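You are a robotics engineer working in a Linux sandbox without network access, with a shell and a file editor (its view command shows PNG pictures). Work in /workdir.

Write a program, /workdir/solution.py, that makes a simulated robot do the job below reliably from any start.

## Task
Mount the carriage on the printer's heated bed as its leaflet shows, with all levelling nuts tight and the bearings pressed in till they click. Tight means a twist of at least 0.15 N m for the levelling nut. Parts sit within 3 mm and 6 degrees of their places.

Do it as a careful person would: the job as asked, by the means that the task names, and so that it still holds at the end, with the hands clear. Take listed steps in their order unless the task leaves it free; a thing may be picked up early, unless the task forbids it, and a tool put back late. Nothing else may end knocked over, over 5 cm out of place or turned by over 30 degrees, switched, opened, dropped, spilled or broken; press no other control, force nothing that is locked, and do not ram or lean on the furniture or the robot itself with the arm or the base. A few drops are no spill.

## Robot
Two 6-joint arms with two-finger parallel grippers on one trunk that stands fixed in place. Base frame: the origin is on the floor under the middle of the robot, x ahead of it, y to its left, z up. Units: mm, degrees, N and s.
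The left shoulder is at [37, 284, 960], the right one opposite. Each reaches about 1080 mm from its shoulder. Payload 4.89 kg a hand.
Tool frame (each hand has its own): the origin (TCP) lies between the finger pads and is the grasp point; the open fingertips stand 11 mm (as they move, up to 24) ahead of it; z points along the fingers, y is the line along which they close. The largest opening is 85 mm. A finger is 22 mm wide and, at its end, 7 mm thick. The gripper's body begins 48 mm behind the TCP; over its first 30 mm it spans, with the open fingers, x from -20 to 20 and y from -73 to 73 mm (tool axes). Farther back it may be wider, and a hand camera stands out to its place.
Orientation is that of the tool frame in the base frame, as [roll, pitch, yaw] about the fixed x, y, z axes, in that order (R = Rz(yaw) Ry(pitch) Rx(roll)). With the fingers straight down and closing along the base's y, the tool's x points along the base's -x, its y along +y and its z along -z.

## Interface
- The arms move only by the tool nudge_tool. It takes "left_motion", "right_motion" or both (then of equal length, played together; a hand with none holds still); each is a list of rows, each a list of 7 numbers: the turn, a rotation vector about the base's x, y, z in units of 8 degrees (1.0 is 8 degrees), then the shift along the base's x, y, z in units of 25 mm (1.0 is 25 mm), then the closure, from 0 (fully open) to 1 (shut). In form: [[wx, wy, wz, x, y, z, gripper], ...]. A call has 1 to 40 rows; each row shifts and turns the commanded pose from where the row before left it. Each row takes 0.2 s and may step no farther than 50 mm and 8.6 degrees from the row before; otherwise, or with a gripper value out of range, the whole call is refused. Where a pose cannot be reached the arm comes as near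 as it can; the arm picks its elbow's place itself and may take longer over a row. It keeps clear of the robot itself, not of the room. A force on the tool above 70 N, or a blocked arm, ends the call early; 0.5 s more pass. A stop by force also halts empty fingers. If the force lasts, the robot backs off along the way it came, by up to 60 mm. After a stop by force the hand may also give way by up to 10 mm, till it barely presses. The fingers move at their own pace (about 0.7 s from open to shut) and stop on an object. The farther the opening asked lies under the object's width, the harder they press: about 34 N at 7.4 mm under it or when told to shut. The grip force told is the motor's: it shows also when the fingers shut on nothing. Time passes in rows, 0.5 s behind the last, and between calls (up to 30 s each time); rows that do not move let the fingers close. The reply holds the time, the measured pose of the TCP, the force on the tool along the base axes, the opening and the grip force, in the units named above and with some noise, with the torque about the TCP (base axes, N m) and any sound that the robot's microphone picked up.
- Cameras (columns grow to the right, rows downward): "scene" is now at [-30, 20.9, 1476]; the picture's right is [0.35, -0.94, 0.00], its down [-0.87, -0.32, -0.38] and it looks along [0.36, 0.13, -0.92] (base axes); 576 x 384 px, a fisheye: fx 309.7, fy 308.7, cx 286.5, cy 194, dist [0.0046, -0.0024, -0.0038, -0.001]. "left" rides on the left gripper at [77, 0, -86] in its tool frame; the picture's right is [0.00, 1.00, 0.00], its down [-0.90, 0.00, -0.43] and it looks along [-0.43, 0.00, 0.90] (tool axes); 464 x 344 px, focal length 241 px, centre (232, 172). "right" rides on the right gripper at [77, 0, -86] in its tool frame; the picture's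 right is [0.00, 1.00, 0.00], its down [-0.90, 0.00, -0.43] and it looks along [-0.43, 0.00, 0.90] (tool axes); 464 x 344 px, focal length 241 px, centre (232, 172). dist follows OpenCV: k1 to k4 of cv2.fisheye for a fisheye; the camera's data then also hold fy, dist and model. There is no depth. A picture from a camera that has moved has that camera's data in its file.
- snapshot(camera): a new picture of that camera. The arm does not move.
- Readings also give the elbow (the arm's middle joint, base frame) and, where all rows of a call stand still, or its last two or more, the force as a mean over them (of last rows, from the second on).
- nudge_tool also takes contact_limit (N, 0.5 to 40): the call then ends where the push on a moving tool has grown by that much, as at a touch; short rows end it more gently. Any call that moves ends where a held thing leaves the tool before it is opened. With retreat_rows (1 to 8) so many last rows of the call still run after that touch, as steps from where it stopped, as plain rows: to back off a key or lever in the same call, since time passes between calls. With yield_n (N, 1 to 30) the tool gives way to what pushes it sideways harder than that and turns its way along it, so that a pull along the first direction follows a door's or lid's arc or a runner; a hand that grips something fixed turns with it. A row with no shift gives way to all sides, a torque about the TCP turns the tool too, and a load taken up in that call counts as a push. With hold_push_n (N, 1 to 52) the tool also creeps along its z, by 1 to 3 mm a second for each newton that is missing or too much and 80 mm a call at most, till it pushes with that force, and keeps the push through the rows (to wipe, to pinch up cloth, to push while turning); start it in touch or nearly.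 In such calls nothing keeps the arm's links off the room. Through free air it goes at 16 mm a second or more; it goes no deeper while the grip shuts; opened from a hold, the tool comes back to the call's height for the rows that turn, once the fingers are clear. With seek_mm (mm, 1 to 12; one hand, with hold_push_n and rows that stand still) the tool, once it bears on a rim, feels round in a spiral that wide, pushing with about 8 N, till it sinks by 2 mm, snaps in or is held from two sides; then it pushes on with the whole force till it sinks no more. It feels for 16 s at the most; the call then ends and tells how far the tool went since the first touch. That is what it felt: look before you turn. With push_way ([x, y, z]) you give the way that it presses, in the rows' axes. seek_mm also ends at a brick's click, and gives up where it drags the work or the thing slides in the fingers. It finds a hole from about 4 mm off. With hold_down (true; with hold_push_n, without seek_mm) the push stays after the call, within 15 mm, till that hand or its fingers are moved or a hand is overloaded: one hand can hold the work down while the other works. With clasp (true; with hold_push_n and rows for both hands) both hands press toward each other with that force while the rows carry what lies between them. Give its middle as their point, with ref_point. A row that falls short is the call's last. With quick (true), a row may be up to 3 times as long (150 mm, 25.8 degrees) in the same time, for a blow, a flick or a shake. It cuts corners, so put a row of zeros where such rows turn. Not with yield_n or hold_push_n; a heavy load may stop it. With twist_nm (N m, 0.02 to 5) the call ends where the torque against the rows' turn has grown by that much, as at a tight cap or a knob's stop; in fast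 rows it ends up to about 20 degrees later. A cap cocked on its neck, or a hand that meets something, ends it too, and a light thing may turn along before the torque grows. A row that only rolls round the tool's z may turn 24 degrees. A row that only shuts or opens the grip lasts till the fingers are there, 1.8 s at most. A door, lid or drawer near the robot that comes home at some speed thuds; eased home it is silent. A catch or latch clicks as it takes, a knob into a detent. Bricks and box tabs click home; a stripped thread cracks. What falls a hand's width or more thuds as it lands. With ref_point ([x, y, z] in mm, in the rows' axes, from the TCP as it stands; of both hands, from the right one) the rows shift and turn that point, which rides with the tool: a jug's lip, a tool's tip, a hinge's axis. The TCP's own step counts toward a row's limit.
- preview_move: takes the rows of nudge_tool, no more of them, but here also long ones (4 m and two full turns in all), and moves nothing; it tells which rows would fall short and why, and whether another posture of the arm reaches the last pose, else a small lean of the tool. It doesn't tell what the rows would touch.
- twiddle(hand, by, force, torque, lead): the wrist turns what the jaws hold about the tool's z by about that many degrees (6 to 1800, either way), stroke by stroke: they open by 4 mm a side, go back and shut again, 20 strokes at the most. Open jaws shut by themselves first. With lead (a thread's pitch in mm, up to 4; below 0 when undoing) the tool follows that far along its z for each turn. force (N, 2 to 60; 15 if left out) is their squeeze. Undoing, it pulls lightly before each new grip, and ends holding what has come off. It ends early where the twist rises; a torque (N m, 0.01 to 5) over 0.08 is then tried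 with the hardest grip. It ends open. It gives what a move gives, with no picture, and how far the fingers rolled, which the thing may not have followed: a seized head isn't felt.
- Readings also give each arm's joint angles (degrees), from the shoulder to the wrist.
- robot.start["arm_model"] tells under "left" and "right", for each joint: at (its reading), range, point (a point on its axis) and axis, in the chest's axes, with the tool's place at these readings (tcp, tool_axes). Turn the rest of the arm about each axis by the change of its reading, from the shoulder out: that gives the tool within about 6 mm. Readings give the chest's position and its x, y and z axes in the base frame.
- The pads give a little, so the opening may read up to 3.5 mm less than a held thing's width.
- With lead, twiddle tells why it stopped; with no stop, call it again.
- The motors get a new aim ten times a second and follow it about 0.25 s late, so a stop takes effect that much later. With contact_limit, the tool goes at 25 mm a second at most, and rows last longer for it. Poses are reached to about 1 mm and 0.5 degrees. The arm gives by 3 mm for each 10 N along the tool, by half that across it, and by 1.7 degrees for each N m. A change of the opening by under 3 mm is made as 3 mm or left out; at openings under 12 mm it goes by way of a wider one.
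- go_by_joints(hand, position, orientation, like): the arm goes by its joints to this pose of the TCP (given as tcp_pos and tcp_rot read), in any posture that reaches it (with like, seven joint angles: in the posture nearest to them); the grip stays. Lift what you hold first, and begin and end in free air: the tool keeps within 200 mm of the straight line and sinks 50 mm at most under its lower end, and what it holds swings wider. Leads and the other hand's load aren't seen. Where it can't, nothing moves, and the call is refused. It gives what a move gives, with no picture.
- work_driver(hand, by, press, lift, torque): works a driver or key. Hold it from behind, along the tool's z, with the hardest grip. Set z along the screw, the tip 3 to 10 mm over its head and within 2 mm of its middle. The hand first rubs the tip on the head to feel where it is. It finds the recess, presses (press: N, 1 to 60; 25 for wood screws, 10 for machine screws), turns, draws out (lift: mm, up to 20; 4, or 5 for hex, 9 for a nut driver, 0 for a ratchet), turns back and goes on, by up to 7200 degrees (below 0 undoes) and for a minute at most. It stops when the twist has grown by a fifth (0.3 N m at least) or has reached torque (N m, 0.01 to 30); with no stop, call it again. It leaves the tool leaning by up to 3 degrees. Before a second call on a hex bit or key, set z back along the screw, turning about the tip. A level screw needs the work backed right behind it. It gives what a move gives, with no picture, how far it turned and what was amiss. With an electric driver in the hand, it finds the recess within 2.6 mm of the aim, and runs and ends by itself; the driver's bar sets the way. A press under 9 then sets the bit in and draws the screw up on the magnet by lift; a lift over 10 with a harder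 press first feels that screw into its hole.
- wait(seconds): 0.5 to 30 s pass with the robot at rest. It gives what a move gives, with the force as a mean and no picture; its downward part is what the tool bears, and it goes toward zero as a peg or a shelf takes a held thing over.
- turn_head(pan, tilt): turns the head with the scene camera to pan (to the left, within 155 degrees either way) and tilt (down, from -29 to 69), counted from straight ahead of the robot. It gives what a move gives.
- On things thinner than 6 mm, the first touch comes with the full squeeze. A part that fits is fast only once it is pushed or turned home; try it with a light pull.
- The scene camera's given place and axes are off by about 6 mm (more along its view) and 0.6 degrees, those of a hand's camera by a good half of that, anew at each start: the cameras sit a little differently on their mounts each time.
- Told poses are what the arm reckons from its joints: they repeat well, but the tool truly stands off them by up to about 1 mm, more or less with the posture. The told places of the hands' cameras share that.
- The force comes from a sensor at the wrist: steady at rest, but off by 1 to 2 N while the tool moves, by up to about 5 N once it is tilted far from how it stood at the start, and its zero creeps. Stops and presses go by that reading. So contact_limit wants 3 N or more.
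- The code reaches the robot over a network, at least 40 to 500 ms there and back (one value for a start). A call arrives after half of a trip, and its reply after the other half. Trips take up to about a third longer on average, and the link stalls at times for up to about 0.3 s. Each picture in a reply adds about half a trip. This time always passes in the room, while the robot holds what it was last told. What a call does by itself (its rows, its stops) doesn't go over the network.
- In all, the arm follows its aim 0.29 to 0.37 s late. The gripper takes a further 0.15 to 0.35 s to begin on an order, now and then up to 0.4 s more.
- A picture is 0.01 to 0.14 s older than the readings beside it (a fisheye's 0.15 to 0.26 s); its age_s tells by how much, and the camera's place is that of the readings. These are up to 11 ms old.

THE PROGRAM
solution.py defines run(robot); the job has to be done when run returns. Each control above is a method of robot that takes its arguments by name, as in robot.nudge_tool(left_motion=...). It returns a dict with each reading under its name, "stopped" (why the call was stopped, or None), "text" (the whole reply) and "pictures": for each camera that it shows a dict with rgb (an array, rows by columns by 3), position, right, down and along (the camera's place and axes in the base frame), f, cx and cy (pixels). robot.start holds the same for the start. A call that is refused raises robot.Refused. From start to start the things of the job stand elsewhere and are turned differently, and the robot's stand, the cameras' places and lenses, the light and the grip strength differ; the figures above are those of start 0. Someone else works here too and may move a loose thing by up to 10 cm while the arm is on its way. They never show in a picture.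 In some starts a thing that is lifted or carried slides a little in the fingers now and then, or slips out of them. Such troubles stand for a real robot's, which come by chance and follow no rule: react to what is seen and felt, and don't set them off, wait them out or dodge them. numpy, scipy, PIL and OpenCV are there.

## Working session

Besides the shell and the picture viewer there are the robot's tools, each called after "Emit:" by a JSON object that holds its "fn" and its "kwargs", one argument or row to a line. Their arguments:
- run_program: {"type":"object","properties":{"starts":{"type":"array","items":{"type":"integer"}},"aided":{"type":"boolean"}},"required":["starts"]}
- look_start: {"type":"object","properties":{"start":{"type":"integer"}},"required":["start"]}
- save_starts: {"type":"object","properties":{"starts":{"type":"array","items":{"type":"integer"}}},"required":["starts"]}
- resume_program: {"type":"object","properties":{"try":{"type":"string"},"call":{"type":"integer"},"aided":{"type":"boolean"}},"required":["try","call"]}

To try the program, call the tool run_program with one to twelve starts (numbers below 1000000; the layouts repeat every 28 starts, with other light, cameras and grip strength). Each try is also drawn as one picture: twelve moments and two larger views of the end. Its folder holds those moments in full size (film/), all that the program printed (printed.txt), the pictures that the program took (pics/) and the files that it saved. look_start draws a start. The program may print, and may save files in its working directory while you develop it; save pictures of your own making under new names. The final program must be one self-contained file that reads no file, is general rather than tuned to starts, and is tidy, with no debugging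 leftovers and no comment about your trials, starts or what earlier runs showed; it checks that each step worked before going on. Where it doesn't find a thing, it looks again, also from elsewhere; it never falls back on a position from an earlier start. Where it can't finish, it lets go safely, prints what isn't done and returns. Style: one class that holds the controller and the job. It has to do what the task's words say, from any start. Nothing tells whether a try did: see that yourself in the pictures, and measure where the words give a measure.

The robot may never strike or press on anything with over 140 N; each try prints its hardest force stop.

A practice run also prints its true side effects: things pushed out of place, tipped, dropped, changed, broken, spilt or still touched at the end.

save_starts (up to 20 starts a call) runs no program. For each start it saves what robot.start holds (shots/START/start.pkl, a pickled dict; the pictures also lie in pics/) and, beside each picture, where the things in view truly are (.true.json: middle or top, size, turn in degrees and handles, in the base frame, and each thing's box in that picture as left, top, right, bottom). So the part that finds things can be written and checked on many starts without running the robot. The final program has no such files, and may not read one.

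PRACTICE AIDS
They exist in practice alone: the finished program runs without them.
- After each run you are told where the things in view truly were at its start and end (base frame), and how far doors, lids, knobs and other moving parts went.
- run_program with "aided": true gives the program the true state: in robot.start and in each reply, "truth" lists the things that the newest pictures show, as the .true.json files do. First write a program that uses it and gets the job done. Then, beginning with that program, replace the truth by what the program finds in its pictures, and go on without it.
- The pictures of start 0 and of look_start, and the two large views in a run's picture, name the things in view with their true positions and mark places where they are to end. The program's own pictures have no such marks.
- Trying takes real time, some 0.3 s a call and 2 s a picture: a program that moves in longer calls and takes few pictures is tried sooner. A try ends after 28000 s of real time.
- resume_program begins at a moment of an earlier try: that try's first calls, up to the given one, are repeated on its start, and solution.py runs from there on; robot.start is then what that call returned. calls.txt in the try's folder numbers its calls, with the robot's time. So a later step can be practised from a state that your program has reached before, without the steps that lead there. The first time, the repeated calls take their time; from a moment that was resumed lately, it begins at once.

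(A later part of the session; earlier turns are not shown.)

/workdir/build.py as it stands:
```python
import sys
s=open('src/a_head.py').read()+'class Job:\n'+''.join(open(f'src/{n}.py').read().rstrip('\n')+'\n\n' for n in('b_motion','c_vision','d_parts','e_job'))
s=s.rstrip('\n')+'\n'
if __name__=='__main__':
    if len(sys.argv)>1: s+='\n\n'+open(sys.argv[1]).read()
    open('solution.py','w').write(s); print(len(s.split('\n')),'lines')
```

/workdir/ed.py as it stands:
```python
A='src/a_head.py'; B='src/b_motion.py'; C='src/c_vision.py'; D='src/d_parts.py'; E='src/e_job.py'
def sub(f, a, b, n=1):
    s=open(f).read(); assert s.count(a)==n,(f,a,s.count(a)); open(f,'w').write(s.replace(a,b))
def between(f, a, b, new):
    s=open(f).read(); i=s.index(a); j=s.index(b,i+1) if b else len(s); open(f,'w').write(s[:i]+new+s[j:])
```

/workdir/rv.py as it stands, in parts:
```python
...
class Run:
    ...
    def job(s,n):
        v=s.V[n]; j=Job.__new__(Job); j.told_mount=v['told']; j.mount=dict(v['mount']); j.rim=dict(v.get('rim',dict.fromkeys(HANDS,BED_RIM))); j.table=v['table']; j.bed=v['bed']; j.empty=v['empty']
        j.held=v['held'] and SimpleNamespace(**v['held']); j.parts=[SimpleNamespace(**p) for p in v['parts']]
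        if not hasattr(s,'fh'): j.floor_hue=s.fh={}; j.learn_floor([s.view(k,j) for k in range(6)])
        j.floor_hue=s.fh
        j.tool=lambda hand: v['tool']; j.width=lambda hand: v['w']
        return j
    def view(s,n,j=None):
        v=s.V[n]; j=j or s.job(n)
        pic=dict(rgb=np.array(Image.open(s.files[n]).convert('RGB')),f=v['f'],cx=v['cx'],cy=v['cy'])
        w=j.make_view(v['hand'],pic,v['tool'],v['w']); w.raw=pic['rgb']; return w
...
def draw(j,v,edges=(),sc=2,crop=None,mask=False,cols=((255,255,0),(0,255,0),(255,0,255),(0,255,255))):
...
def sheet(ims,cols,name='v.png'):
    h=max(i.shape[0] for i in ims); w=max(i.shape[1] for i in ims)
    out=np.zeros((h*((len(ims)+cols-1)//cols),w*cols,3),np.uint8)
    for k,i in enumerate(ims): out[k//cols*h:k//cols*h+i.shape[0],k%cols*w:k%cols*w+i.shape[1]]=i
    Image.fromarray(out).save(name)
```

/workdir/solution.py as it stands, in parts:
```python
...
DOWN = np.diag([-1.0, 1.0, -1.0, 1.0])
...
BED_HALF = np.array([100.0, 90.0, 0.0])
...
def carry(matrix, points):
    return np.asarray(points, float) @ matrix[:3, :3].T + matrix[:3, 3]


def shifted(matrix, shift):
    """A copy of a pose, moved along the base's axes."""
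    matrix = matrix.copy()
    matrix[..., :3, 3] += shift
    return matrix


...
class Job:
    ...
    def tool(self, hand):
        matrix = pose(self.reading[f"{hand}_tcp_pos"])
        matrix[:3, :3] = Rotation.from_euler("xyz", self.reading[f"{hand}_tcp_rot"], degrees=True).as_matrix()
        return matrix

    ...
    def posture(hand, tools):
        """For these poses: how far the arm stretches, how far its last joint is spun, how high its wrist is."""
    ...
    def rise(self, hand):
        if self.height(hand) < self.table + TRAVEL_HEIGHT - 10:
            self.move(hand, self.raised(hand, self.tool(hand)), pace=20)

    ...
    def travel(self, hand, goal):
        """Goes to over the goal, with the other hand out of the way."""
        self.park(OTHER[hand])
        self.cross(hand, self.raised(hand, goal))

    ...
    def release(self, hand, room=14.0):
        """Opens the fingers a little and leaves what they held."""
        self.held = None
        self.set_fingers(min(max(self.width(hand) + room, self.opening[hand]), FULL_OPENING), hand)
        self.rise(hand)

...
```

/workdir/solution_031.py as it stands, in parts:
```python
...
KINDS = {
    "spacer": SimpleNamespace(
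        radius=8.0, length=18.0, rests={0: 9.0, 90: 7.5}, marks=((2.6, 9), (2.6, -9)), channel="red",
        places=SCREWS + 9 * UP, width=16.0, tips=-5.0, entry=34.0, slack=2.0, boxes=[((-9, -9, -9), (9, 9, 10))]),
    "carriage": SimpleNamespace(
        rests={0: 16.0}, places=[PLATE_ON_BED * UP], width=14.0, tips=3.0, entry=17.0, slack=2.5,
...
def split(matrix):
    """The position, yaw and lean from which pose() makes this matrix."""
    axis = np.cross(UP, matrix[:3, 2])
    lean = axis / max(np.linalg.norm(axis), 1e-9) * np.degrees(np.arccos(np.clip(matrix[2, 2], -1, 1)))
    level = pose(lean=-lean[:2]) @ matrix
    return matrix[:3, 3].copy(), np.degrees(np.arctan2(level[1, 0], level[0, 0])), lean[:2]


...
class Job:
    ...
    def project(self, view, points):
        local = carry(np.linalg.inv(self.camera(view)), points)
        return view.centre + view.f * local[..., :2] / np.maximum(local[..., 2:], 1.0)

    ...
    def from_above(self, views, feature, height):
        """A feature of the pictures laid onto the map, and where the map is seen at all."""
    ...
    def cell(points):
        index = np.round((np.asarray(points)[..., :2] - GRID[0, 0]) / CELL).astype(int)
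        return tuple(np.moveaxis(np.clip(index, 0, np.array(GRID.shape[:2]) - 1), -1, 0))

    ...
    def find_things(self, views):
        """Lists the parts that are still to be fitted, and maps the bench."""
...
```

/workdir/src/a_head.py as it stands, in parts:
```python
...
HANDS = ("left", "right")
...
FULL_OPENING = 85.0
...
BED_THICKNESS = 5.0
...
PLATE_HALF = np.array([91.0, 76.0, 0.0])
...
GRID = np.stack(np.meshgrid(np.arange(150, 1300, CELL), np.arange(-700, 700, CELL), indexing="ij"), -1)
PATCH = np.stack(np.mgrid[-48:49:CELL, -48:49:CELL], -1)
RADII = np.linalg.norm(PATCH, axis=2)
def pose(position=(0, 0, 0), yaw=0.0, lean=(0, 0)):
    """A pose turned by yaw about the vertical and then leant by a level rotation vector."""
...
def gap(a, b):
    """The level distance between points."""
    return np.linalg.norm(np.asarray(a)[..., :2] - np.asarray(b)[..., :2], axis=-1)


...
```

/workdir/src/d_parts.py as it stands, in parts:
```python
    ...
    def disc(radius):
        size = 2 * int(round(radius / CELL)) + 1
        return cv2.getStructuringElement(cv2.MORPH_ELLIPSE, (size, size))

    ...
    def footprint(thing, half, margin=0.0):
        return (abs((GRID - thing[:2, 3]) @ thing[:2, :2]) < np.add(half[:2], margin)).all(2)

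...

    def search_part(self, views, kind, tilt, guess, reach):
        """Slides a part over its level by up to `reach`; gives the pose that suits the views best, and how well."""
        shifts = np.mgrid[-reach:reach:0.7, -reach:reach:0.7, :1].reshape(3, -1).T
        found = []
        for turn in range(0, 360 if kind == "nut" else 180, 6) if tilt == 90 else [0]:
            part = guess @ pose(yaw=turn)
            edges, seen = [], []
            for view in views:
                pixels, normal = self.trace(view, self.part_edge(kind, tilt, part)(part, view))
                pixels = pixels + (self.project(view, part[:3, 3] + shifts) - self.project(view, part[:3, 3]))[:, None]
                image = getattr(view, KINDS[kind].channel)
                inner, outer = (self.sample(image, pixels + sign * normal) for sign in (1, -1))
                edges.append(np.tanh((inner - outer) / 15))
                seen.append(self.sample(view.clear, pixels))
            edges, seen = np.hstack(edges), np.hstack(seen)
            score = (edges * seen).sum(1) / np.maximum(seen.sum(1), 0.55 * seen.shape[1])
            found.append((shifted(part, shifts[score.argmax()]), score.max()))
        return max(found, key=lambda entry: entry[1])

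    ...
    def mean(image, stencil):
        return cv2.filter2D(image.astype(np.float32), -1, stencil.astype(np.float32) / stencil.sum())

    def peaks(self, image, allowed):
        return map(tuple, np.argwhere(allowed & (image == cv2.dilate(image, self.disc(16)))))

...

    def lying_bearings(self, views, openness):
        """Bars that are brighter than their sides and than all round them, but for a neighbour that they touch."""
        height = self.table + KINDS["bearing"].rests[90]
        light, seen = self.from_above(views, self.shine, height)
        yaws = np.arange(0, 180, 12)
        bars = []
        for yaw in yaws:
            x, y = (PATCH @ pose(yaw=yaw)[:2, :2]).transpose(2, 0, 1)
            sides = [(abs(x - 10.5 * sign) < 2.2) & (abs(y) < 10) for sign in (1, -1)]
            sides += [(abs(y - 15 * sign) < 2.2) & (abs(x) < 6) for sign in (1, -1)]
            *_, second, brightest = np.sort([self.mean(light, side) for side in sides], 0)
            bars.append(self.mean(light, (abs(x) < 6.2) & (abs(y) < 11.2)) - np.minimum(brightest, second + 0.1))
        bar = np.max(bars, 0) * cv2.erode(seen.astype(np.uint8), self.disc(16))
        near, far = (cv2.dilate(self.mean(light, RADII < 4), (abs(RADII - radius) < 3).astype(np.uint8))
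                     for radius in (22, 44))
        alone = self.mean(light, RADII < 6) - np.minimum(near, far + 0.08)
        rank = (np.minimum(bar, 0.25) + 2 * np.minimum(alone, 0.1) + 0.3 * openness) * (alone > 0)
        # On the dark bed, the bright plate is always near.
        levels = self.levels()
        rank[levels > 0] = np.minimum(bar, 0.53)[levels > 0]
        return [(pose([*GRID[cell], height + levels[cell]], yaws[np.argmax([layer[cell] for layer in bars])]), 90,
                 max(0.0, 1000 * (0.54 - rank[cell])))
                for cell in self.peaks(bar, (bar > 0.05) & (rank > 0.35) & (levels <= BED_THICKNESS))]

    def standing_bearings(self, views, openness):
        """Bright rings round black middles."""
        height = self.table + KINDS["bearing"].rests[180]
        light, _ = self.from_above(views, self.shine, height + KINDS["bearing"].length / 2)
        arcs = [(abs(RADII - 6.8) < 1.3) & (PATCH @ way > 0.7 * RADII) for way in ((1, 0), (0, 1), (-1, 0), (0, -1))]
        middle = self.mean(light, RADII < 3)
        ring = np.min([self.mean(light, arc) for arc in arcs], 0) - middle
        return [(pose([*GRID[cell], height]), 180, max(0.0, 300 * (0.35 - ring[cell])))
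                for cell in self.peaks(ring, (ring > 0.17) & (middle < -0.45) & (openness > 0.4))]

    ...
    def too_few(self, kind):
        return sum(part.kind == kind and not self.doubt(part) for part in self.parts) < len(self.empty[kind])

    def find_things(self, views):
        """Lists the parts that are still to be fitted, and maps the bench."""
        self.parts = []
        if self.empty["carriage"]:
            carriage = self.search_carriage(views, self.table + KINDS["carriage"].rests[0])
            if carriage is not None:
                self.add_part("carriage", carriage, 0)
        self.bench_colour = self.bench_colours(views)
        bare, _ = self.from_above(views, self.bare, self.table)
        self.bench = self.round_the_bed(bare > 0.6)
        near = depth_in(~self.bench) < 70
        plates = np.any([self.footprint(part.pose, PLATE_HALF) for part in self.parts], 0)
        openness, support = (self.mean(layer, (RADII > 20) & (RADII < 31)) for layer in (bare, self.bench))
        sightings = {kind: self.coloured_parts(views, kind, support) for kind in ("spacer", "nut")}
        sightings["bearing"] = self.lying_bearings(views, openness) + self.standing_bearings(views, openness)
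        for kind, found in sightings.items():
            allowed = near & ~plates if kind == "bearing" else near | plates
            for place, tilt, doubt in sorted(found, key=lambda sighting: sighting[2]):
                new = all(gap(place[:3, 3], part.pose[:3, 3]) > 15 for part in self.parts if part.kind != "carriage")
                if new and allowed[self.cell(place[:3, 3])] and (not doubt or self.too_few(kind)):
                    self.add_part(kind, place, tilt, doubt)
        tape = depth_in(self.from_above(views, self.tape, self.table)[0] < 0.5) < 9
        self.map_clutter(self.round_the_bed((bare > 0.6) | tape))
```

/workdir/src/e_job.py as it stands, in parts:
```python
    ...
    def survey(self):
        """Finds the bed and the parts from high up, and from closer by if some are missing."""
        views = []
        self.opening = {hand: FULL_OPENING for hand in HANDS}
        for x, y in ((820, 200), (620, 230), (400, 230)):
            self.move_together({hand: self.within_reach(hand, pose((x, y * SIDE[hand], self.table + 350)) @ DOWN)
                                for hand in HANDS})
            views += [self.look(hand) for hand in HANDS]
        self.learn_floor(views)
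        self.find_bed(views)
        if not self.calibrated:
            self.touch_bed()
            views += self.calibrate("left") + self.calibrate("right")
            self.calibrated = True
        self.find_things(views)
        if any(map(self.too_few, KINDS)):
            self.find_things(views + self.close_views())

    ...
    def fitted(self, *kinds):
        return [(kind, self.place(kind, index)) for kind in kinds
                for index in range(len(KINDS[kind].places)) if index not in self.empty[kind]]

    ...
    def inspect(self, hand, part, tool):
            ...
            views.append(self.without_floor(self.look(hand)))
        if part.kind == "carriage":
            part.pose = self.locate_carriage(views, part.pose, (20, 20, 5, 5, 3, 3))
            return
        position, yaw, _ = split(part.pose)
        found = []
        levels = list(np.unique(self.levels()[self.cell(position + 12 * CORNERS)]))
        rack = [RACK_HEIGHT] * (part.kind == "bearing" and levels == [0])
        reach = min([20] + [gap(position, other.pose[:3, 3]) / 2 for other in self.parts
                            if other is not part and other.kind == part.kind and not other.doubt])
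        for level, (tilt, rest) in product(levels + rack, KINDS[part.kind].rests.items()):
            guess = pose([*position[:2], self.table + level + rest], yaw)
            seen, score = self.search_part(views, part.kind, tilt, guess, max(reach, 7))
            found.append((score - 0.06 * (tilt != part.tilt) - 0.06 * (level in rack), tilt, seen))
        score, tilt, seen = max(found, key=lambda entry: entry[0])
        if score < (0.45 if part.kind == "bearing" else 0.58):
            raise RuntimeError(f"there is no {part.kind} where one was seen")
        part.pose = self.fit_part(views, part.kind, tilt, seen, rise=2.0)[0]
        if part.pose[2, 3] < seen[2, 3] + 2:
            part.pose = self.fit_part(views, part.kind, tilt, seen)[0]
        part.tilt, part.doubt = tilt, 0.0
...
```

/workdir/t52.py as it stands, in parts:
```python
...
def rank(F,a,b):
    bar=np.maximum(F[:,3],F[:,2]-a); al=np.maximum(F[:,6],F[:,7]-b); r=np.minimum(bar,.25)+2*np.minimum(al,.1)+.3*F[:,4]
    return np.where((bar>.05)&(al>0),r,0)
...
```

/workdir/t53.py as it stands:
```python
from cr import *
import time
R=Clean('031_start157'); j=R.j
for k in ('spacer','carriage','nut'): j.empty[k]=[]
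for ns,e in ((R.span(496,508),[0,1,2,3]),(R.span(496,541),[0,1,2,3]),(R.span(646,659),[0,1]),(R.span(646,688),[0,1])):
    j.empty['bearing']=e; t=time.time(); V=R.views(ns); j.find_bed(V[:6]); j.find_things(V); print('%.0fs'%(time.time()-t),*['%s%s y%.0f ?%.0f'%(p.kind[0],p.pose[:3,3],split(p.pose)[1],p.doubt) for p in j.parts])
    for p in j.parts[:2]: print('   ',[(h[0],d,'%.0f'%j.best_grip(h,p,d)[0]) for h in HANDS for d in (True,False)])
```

```bash
cd /workdir && python3 - <<'E'
from ed import *
sub(D,'''        # On the dark bed, the bright plate is always near.
        levels = self.levels()
        rank[levels > 0] = np.minimum(bar, 0.53)[levels > 0]
''','''        # A bearing that has fallen onto the dark bed has the bright plate near it.
        levels = self.levels()
        rank[levels > 0] = np.minimum(bar, 0.53)[levels > 0] * (not self.empty["carriage"])
''')
sub(D,'''        """Lists the parts that are still to be fitted, and maps the bench."""
        self.parts = []
        if self.empty["carriage"]:
''','''        """Lists the parts that are still to be fitted, beyond those known for sure, and maps the bench."""
        self.parts = [part for part in self.parts if not part.doubt]
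        if self.too_few("carriage"):
''')
sub(D,'''        plates = np.any([self.footprint(part.pose, PLATE_HALF) for part in self.parts], 0)
''','''        plates = np.any([self.footprint(part.pose, PLATE_HALF) for part in self.parts if part.kind == "carriage"], 0)
''')
sub(E,'''        views = []
        self.opening = {hand: FULL_OPENING for hand in HANDS}
        for x, y in''','''        views, self.parts = [], []
        self.opening = {hand: FULL_OPENING for hand in HANDS}
        for x, y in''')
sub(E,'''        reach = min([20] + [gap(position, other.pose[:3, 3]) / 2 for other in self.parts
                            if other is not part and other.kind == part.kind and not other.doubt])
''','''        others = [other.pose for other in self.parts if other.kind == part.kind and other is not part
                  and not other.doubt] + [place for _, place in self.fitted(part.kind)]
        reach = max(min([20] + [gap(position, other[:3, 3]) / 2 for other in others]), 7)
''')
sub(E,'guess, max(reach, 7))','guess, reach)')
E
sed -n '/def too_few/,$p' src/d_parts.py
```

```text
    def too_few(self, kind):
        return sum(part.kind == kind and not self.doubt(part) for part in self.parts) < len(self.empty[kind])

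    def find_things(self, views):
        """Lists the parts that are still to be fitted, beyond those known for sure, and maps the bench."""
        self.parts = [part for part in self.parts if not part.doubt]
        if self.too_few("carriage"):
            carriage = self.search_carriage(views, self.table + KINDS["carriage"].rests[0])
            if carriage is not None:
                self.add_part("carriage", carriage, 0)
        self.bench_colour = self.bench_colours(views)
        bare, _ = self.from_above(views, self.bare, self.table)
        self.bench = self.round_the_bed(bare > 0.6)
        near = depth_in(~self.bench) < 70
        plates = np.any([self.footprint(part.pose, PLATE_HALF) for part in self.parts if part.kind == "carriage"], 0)
        openness, support = (self.mean(layer, (RADII > 20) & (RADII < 31)) for layer in (bare, self.bench))
        sightings = {kind: self.coloured_parts(views, kind, support) for kind in ("spacer", "nut")}
        sightings["bearing"] = self.lying_bearings(views, openness) + self.standing_bearings(views, openness)
        for kind, found in sightings.items():
            allowed = near & ~plates if kind == "bearing" else near | plates
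            for place, tilt, doubt in sorted(found, key=lambda sighting: sighting[2]):
                new = all(gap(place[:3, 3], part.pose[:3, 3]) > 15 for part in self.parts if part.kind != "carriage")
                if new and allowed[self.cell(place[:3, 3])] and (not doubt or self.too_few(kind)):
                    self.add_part(kind, place, tilt, doubt)
        tape = depth_in(self.from_above(views, self.tape, self.table)[0] < 0.5) < 9
        self.map_clutter(self.round_the_bed((bare > 0.6) | tape))
```

```bash
cd /workdir && python3 - <<'E'
from ed import *
sub(D,'''        if self.too_few("carriage"):
''','''        if self.empty["carriage"] and all(part.kind != "carriage" for part in self.parts):
''')
E
cat > t54.py <<'E'
from rv import *
old={}; exec(open('solution_031.py').read(),old)
for d in sorted(glob.glob('runs/030_*')+glob.glob('runs/029_*')+glob.glob('runs/028_*'))[int(sys.argv[1])::2]:
    R=Run(d); tags=[v['tag'].split('<')[0] for v in R.V]; n=0
    while n<len(tags):
        if tags[n]!='survey': n+=1; continue
        a=n; n+=6
        while n<len(tags) and tags[n]=='calibrate': n+=1
        b=n
        while n<len(tags) and tags[n]=='close_views': n+=1
        if n>=len(tags): break
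        out=[]
        for cls in (old['Job'],Job):
            j=R.job(n); j.__class__=cls; j.misses=[]; j.parts=[]; j.held=None
            j.find_things([R.view(k,j) for k in range(a,b)])
            if n>b and any(map(j.too_few,KINDS)): j.find_things([R.view(k,j) for k in range(a,n)])
            out.append([p for p in j.parts if p.kind=='bearing'])
        f=lambda p:'%s%s%s'%(p.pose[:2,3].round().astype(int),'?%.0f'%p.doubt if p.doubt else '','BED'*int(p.tilt==90 and p.pose[2,3]>j.table+10))
        same=lambda p,L:any(gap(p.pose[:3,3],q.pose[:3,3])<8 and bool(p.doubt)==bool(q.doubt) for q in L)
        lost=[f(p) for p in out[0] if not same(p,out[1])]; new=[f(p) for p in out[1] if not same(p,out[0])]
        if lost or new: print(d[-3:],a,'need',len(j.empty['bearing']),'sure',[sum(not p.doubt for p in o) for o in out],'lost',*lost,'new',*new,flush=True)
E
timeout 570 python3 t54.py 0 > m1.txt & timeout 570 python3 t54.py 1 > m2.txt; wait; cat m1.txt m2.txt | cut -c1-220
```

```text
104 0 need 4 sure [3, 3] lost new [1204  100]?47 [650 284]?143
104 24 need 4 sure [3, 3] lost new [1204  100]?51 [770 -86]?51 [650 284]?166
104 50 need 4 sure [3, 3] lost new [1204  100]?65 [650 284]?169
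104 93 need 4 sure [3, 3] lost new [1204  100]?99 [650 284]?189
104 117 need 4 sure [3, 3] lost new [1204  100]?67 [650 284]?176
104 161 need 3 sure [2, 2] lost new [1204  100]?46 [650 284]?161
104 192 need 1 sure [0, 0] lost new [1204  100]?55 [650 284]?172
110 0 need 4 sure [3, 3] lost new [1138 -294]?149
105 27 need 4 sure [4, 5] lost new [ 842 -258]
107 18 need 4 sure [4, 6] lost new [654 256] [1026  -28]
107 58 need 4 sure [2, 2] lost [816  42] new [818  50] [ 656 -158]?22 [ 622 -132]?31 [ 678 -174]?36 [ 606 -106]?41 [ 704 -194]?47 [658 -36]?48
107 71 need 4 sure [4, 5] lost new [656 256]
109 18 need 4 sure [4, 5] lost new [690 204]
109 26 need 4 sure [4, 5] lost new [690 204]
109 35 need 4 sure [4, 5] lost new [690 204]
109 53 need 4 sure [4, 5] lost new [690 204]
109 62 need 4 sure [4, 5] lost new [692 202]
109 71 need 4 sure [5, 6] lost new [690 204]
109 80 need 4 sure [4, 5] lost new [690 204]
109 89 need 4 sure [4, 5] lost new [690 204]
109 107 need 4 sure [4, 5] lost new [692 202]
109 116 need 4 sure [4, 5] lost new [692 202]
111 26 need 4 sure [4, 5] lost new [ 842 -258]
```

```bash
cd /workdir && cat > t55.py <<'E'
from rv import *
old={}; exec(open('solution_031.py').read(),old)
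ims=[]
for name,a,p in (('028_start105',27,(842,-258)),('028_start107',18,(654,256)),('028_start107',18,(1026,-28)),('028_start109',18,(690,204))):
    R=Run(name); j=R.job(a+6); j.misses=[]; j.parts=[]; V=[R.view(k,j) for k in range(a,a+6)]
    for cls in (old['Job'],Job):
        j.__class__=cls; j.parts=[]; j.find_things(V); print(name,[(q.pose[:2,3],q.doubt,q.tilt) for q in j.parts if gap(q.pose[:3,3],p)<10])
    light,_=j.from_above(V,j.shine,747.5); i,k=j.cell(p)
    ims.append(cv2.cvtColor(cv2.resize(np.clip((light[i-35:i+35,k-35:k+35]+.7)/1.2*255,0,255).astype(np.uint8),None,fx=4,fy=4,interpolation=cv2.INTER_NEAREST),cv2.COLOR_GRAY2RGB))
    v=min(V,key=lambda v:np.linalg.norm(j.project(v,np.array([*p,747.]))-(232,120))); u=np.clip(j.project(v,np.array([*p,747.])).astype(int),35,(429,309))
    ims.append(draw(j,v,[np.array([[*p,747.]])],sc=4,crop=(u[0]-35,u[1]-35,u[0]+35,u[1]+35)))
sheet(ims,4)
E
python3 t55.py
```

```text
028_start105 []
028_start105 []
028_start107 []
028_start107 [(array([654., 256.]), 0.0, 90)]
028_start107 [(array([1026.,  -28.]), 0.0, 90)]
028_start107 [(array([1026.,  -28.]), 0.0, 90)]
028_start109 []
028_start109 [(array([690., 204.]), 0.0, 90)]
```

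View /workdir/v.png

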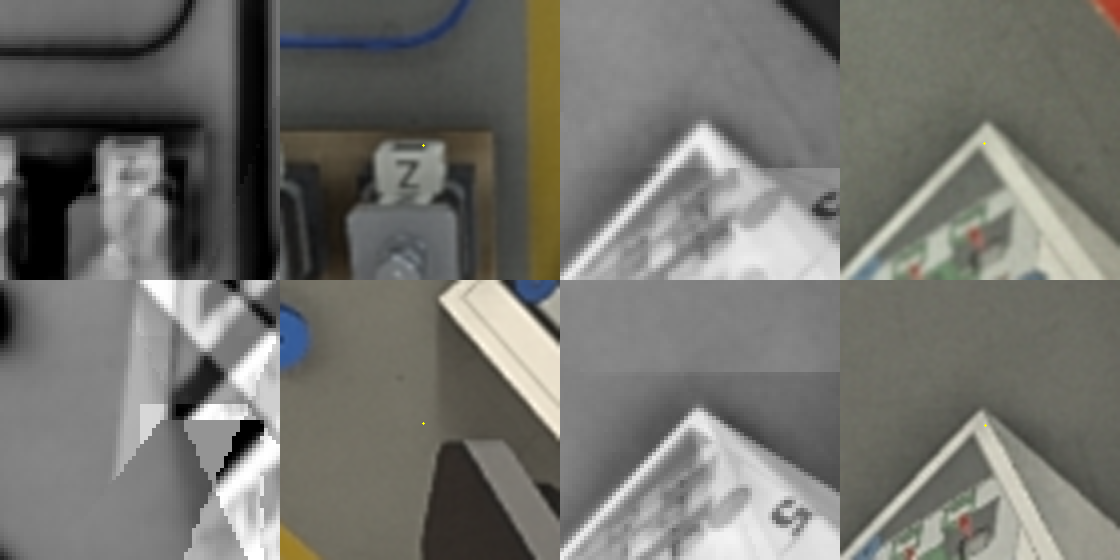

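```bash
cd /workdir && python3 - <<'E'
from ed import *
between(D,'    def lying_bearings(','    def standing_bearings(','''    def lying_bearings(self, views, openness):
        """Bars that are brighter than their four sides and than all round them; in doubt, those with a neighbour."""
        def rank(bar, alone):
            return (np.minimum(bar, 0.25) + 2 * np.minimum(alone, 0.1) + 0.3 * openness) * (bar > 0.05) * (alone > 0)

        height, levels = self.table + KINDS["bearing"].rests[90], self.levels()
        light, seen = self.from_above(views, self.shine, height)
        yaws = np.arange(0, 180, 12)
        bars = []
        for yaw in yaws:
            x, y = (PATCH @ pose(yaw=yaw)[:2, :2]).transpose(2, 0, 1)
            sides = [(abs(x - 10.5 * sign) < 2.2) & (abs(y) < 10) for sign in (1, -1)]
            sides += [(abs(y - 15 * sign) < 2.2) & (abs(x) < 6) for sign in (1, -1)]
            *_, second, brightest = np.sort([self.mean(light, side) for side in sides], 0)
            bars.append(self.mean(light, (abs(x) < 6.2) & (abs(y) < 11.2)) - [brightest, second + 0.1])
        bars = np.array(bars) * cv2.erode(seen.astype(np.uint8), self.disc(16))
        bar, turn = bars.max((0, 1)), yaws[bars.max(1).argmax(0)]
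        rings = [(abs(RADII - radius) < 3).astype(np.uint8) for radius in (22, 44)]
        near, far = (self.mean(light, RADII < 6) - cv2.dilate(self.mean(light, RADII < 4), ring) for ring in rings)
        on_bed = np.minimum(bar, 0.7) * (levels == BED_THICKNESS) * (not self.empty["carriage"])
        free = rank(bars[:, 0].max(0), near) * (levels == 0)
        crowded = np.where(levels == 0, rank(bar, np.maximum(near, far - 0.08)), on_bed)
        doubt = np.clip(1000 * (0.54 - free), 0, 500 * (0.77 - crowded))
        return [(pose([*GRID[cell], height + levels[cell]], turn[cell]), 90, doubt[cell])
                for cell in self.peaks(bar, doubt < 190)]

''')
sub(D,'''        """Lists the parts that are still to be fitted, beyond those known for sure, and maps the bench."""
        self.parts = [part for part in self.parts if not part.doubt]
        if self.empty["carriage"] and all(part.kind != "carriage" for part in self.parts):
''','''        """Lists the parts that are still to be fitted, and maps the bench; parts listed before are in more doubt."""
        earlier, self.parts = self.parts, []
        if self.empty["carriage"]:
''')
sub(D,'''for part in self.parts if part.kind == "carriage"], 0)''','''for part in self.parts], 0)''')
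sub(D,'''            allowed = near & ~plates if kind == "bearing" else near | plates
''','''            found += [(part.pose, part.tilt, part.doubt + 30) for part in earlier if part.kind == kind]
            allowed = near & ~plates if kind == "bearing" else near | plates
''')
E
sed -i 's/j.empty\[.bearing.\]=e; t=time.time();/j.empty["bearing"]=e; t=time.time(); j.parts=j.parts*(len(ns)>6);/' t53.py; python3 t53.py
sed -i "s/+glob.glob('runs\/028_\*'))\[/+glob.glob('runs\/028_*'),reverse=True)[/" t54.py
(timeout 1500 python3 t54.py 0 > m1.txt; echo end >> m1.txt) & (timeout 1500 python3 t54.py 1 > m2.txt; echo end >> m2.txt) & sleep 500; cat m1.txt m2.txt | cut -c1-220
```

```text
cal 0.93 cal 0.90 4s b[964.  -22.  747.5] y120 ?0 b[ 984.  -172.   747.5] y108 ?0 b[ 778.  -106.   747.5] y12 ?52 b[794.  -90.  747.5] y96 ?59
    [('l', True, '1036'), ('l', False, '40'), ('r', True, '1030'), ('r', False, '22')]
    [('l', True, '1066'), ('l', False, '1047'), ('r', True, '1020'), ('r', False, '12')]
5s b[ 982.  -172.   747.5] y144 ?0 b[1004.  -104.   747.5] y60 ?0 b[964.  -22.  747.5] y120 ?30 b[ 774.  -104.   747.5] y48 ?63 b[794.  -90.  747.5] y96 ?89 b[ 882.  -230.   747.5] y24 ?106 b[1046.    66.   747.5] y0 ?159
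    [('l', True, '1065'), ('l', False, '1035'), ('r', True, '1019'), ('r', False, '11')]
    [('l', True, '1061'), ('l', False, '1034'), ('r', True, '1032'), ('r', False, '136')]
4s b[ 778.  -106.   747.5] y12 ?56 b[794.  -90.  747.5] y144 ?57
    [('l', True, '29'), ('l', False, '29'), ('r', True, '28'), ('r', False, '28')]
    [('l', True, '53'), ('l', False, '40'), ('r', True, '54'), ('r', False, '39')]
5s b[ 776.  -102.   747.5] y24 ?53 b[ 654. -284.  752.] y0 ?53 b[794.  -90.  747.5] y96 ?82 b[1060.   256.   747.5] y168 ?149 b[1004.  -106.   747.5] y60 ?176
    [('l', True, '16'), ('l', False, '16'), ('r', True, '15'), ('r', False, '15')]
    [('l', True, '0'), ('l', False, '0'), ('r', True, '1'), ('r', False, '1')]
138 0 need 4 sure [4, 3] lost [ 818 -254] new [ 650 -164]?41 [ 812 -226]?47 [ 830 -396]?52 [ 836 -432]?53 [ 818 -250]?96 [1114  -20]?181
137 0 need 4 sure [3, 3] lost new [ 756 -422]?68 [716  32]?84 [986 -78]?179
110 0 need 4 sure [3, 3] lost new [1138 -294]?190
110 22 need 4 sure [4, 3] lost [ 818 -412] new [ 818 -408]?19 [944 592]?46 [1084 -334]?133 [960 590]?190
110 53 need 4 sure [4, 3] lost [ 818 -412] new [ 818 -408]?41 [ 724 -102]?53 [1084 -328]?172
```

```bash
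cd /workdir && pkill -f t54.py; python3 - <<'E'
from ed import *
between(D,'        bars = np.array(bars) * cv2.erode','    def standing_bearings(','''        bars = np.array(bars) * cv2.erode(seen.astype(np.uint8), self.disc(16))
        (free, crowded), turns = bars.max(0), yaws[bars.argmax(0)]
        rings = [(abs(RADII - radius) < 3).astype(np.uint8) for radius in (22, 44)]
        near, far = (self.mean(light, RADII < 6) - cv2.dilate(self.mean(light, RADII < 4), ring) for ring in rings)
        on_bed = np.minimum(crowded, 0.7) * (levels == BED_THICKNESS) * (not self.empty["carriage"])
        doubts = (1000 * np.maximum(0.54 - rank(free, near) * (levels == 0), 0),
                  500 * (0.77 - np.where(levels == 0, rank(crowded, np.maximum(near, far - 0.08)), on_bed)))
        return [(pose([*GRID[cell], height + levels[cell]], turn[cell]), 90, doubt[cell])
                for bar, turn, doubt in zip((free, crowded), turns, doubts) for cell in self.peaks(bar, doubt < 190)]

''')
E
python3 t53.py | grep -v "^  "
(timeout 1700 python3 t54.py 0 > m1.txt; echo end >> m1.txt) & (timeout 1700 python3 t54.py 1 > m2.txt; echo end >> m2.txt) & sleep 530; cat m1.txt m2.txt | cut -c1-220
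```

```text
cal 0.93 cal 0.90 4s b[964.  -22.  747.5] y120 ?0 b[ 984.  -172.   747.5] y108 ?0 b[ 776.  -104.   747.5] y24 ?58 b[794.  -92.  747.5] y96 ?69 b[1010.  -102.   747.5] y60 ?149
5s b[ 984.  -170.   747.5] y132 ?0 b[1006.  -102.   747.5] y60 ?11 b[964.  -22.  747.5] y120 ?30 b[ 776.  -104.   747.5] y12 ?48 b[794.  -92.  747.5] y96 ?99 b[ 882.  -230.   747.5] y24 ?106 b[1042.    62.   747.5] y108 ?155
4s b[ 776.  -104.   747.5] y24 ?50 b[794.  -92.  747.5] y96 ?64 b[1008.  -102.   747.5] y48 ?119
5s b[ 776.  -104.   747.5] y12 ?49 b[ 654. -284.  752.] y0 ?53 b[794.  -92.  747.5] y96 ?94 b[1060.   256.   747.5] y168 ?149 b[1008.  -102.   747.5] y48 ?149
137 0 need 4 sure [3, 3] lost new [ 756 -422]?68 [716  32]?84 [986 -78]?179
110 0 need 4 sure [3, 3] lost new [1138 -294]?190
```

```bash
cd /workdir && cat m1.txt m2.txt | cut -c1-200; pkill -f t54.py; cat > spoil2.py <<'E'
class Spoil(Dev):
    def __init__(s, robot):
        super().__init__(robot); rng = np.random.default_rng(int(abs(sum(robot.start['left_tcp_pos'])) * 10) + int(robot.start['pictures']['left']['f'] * 100))
        s.rng = rng; s.plan = {k: rng.choice(v) for k, v in PLAN.items()}; print(*s.plan.values())
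        if SKIP_NUTS: s.later = s.empty['nut']
    def fit_next(s, kind):
        if kind == 'nut' and SKIP_NUTS: s.empty['nut'] = []; return
        super().fit_next(kind)
    def put_on(s, hand, kind, index):
        how = s.plan.get(kind)
        if how in ('way', 'bed', 'pair'):
            del s.plan[kind]; s.rise(hand); t = s.tool(hand); p = t[:3, 3]
            if how == 'way': p = p + s.rng.uniform(0, 1) ** 1.5 * 0.7 * (s.bed[:3, 3] - p)
            if how == 'bed': p = carry(s.bed, s.rng.uniform(-1, 1, 3) * BED_HALF)
            if how == 'pair':
                o = min((q for q in s.parts if q.kind == kind), key=lambda q: q.doubt + s.posture(hand, q.pose @ DOWN)[0]); a = s.rng.uniform(0, 6.28)
                p = o.pose[:3, 3] + s.rng.uniform(12, 22) * np.array([np.cos(a), np.sin(a), 0])
            s.travel(hand, shifted(t, (p - t[:3, 3]) * (1, 1, 0)))
            s.release(hand); s.seq.append('<%s>' % how); raise RuntimeError('dropped %s %s at %s' % (kind, how, s.tool(hand)[:2, 3]))
        super().put_on(hand, kind, index)
Main = Spoil
MOST = 7
SKIP_NUTS = True
PLAN = dict(carriage=['way', 'way', 'no'], bearing=['pair', 'bed'])
E
cat dev.py spoil2.py > dev2.py && python3 build.py dev2.py; python3 mock.py 29 | tail -2 | cut -c1-200
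```

```text
137 0 need 4 sure [3, 3] lost new [ 756 -422]?68 [716  32]?84 [986 -78]?179
110 0 need 4 sure [3, 3] lost new [1138 -294]?190
1582 lines
The carriage is mounted.
1 [b e3 y41 d0] Rs Ls Ls Rs~15 room50 Rs Lc Rn Ln Rn Rn Lb Rb Rb~10 room49 Rb Lb~10 room51 Lb {'wrist': -236.4, 'stretch': 807.8, 'spin': 158.9, 'table': 0.8, 'leaflet': -36.0} t911 cpu33
```

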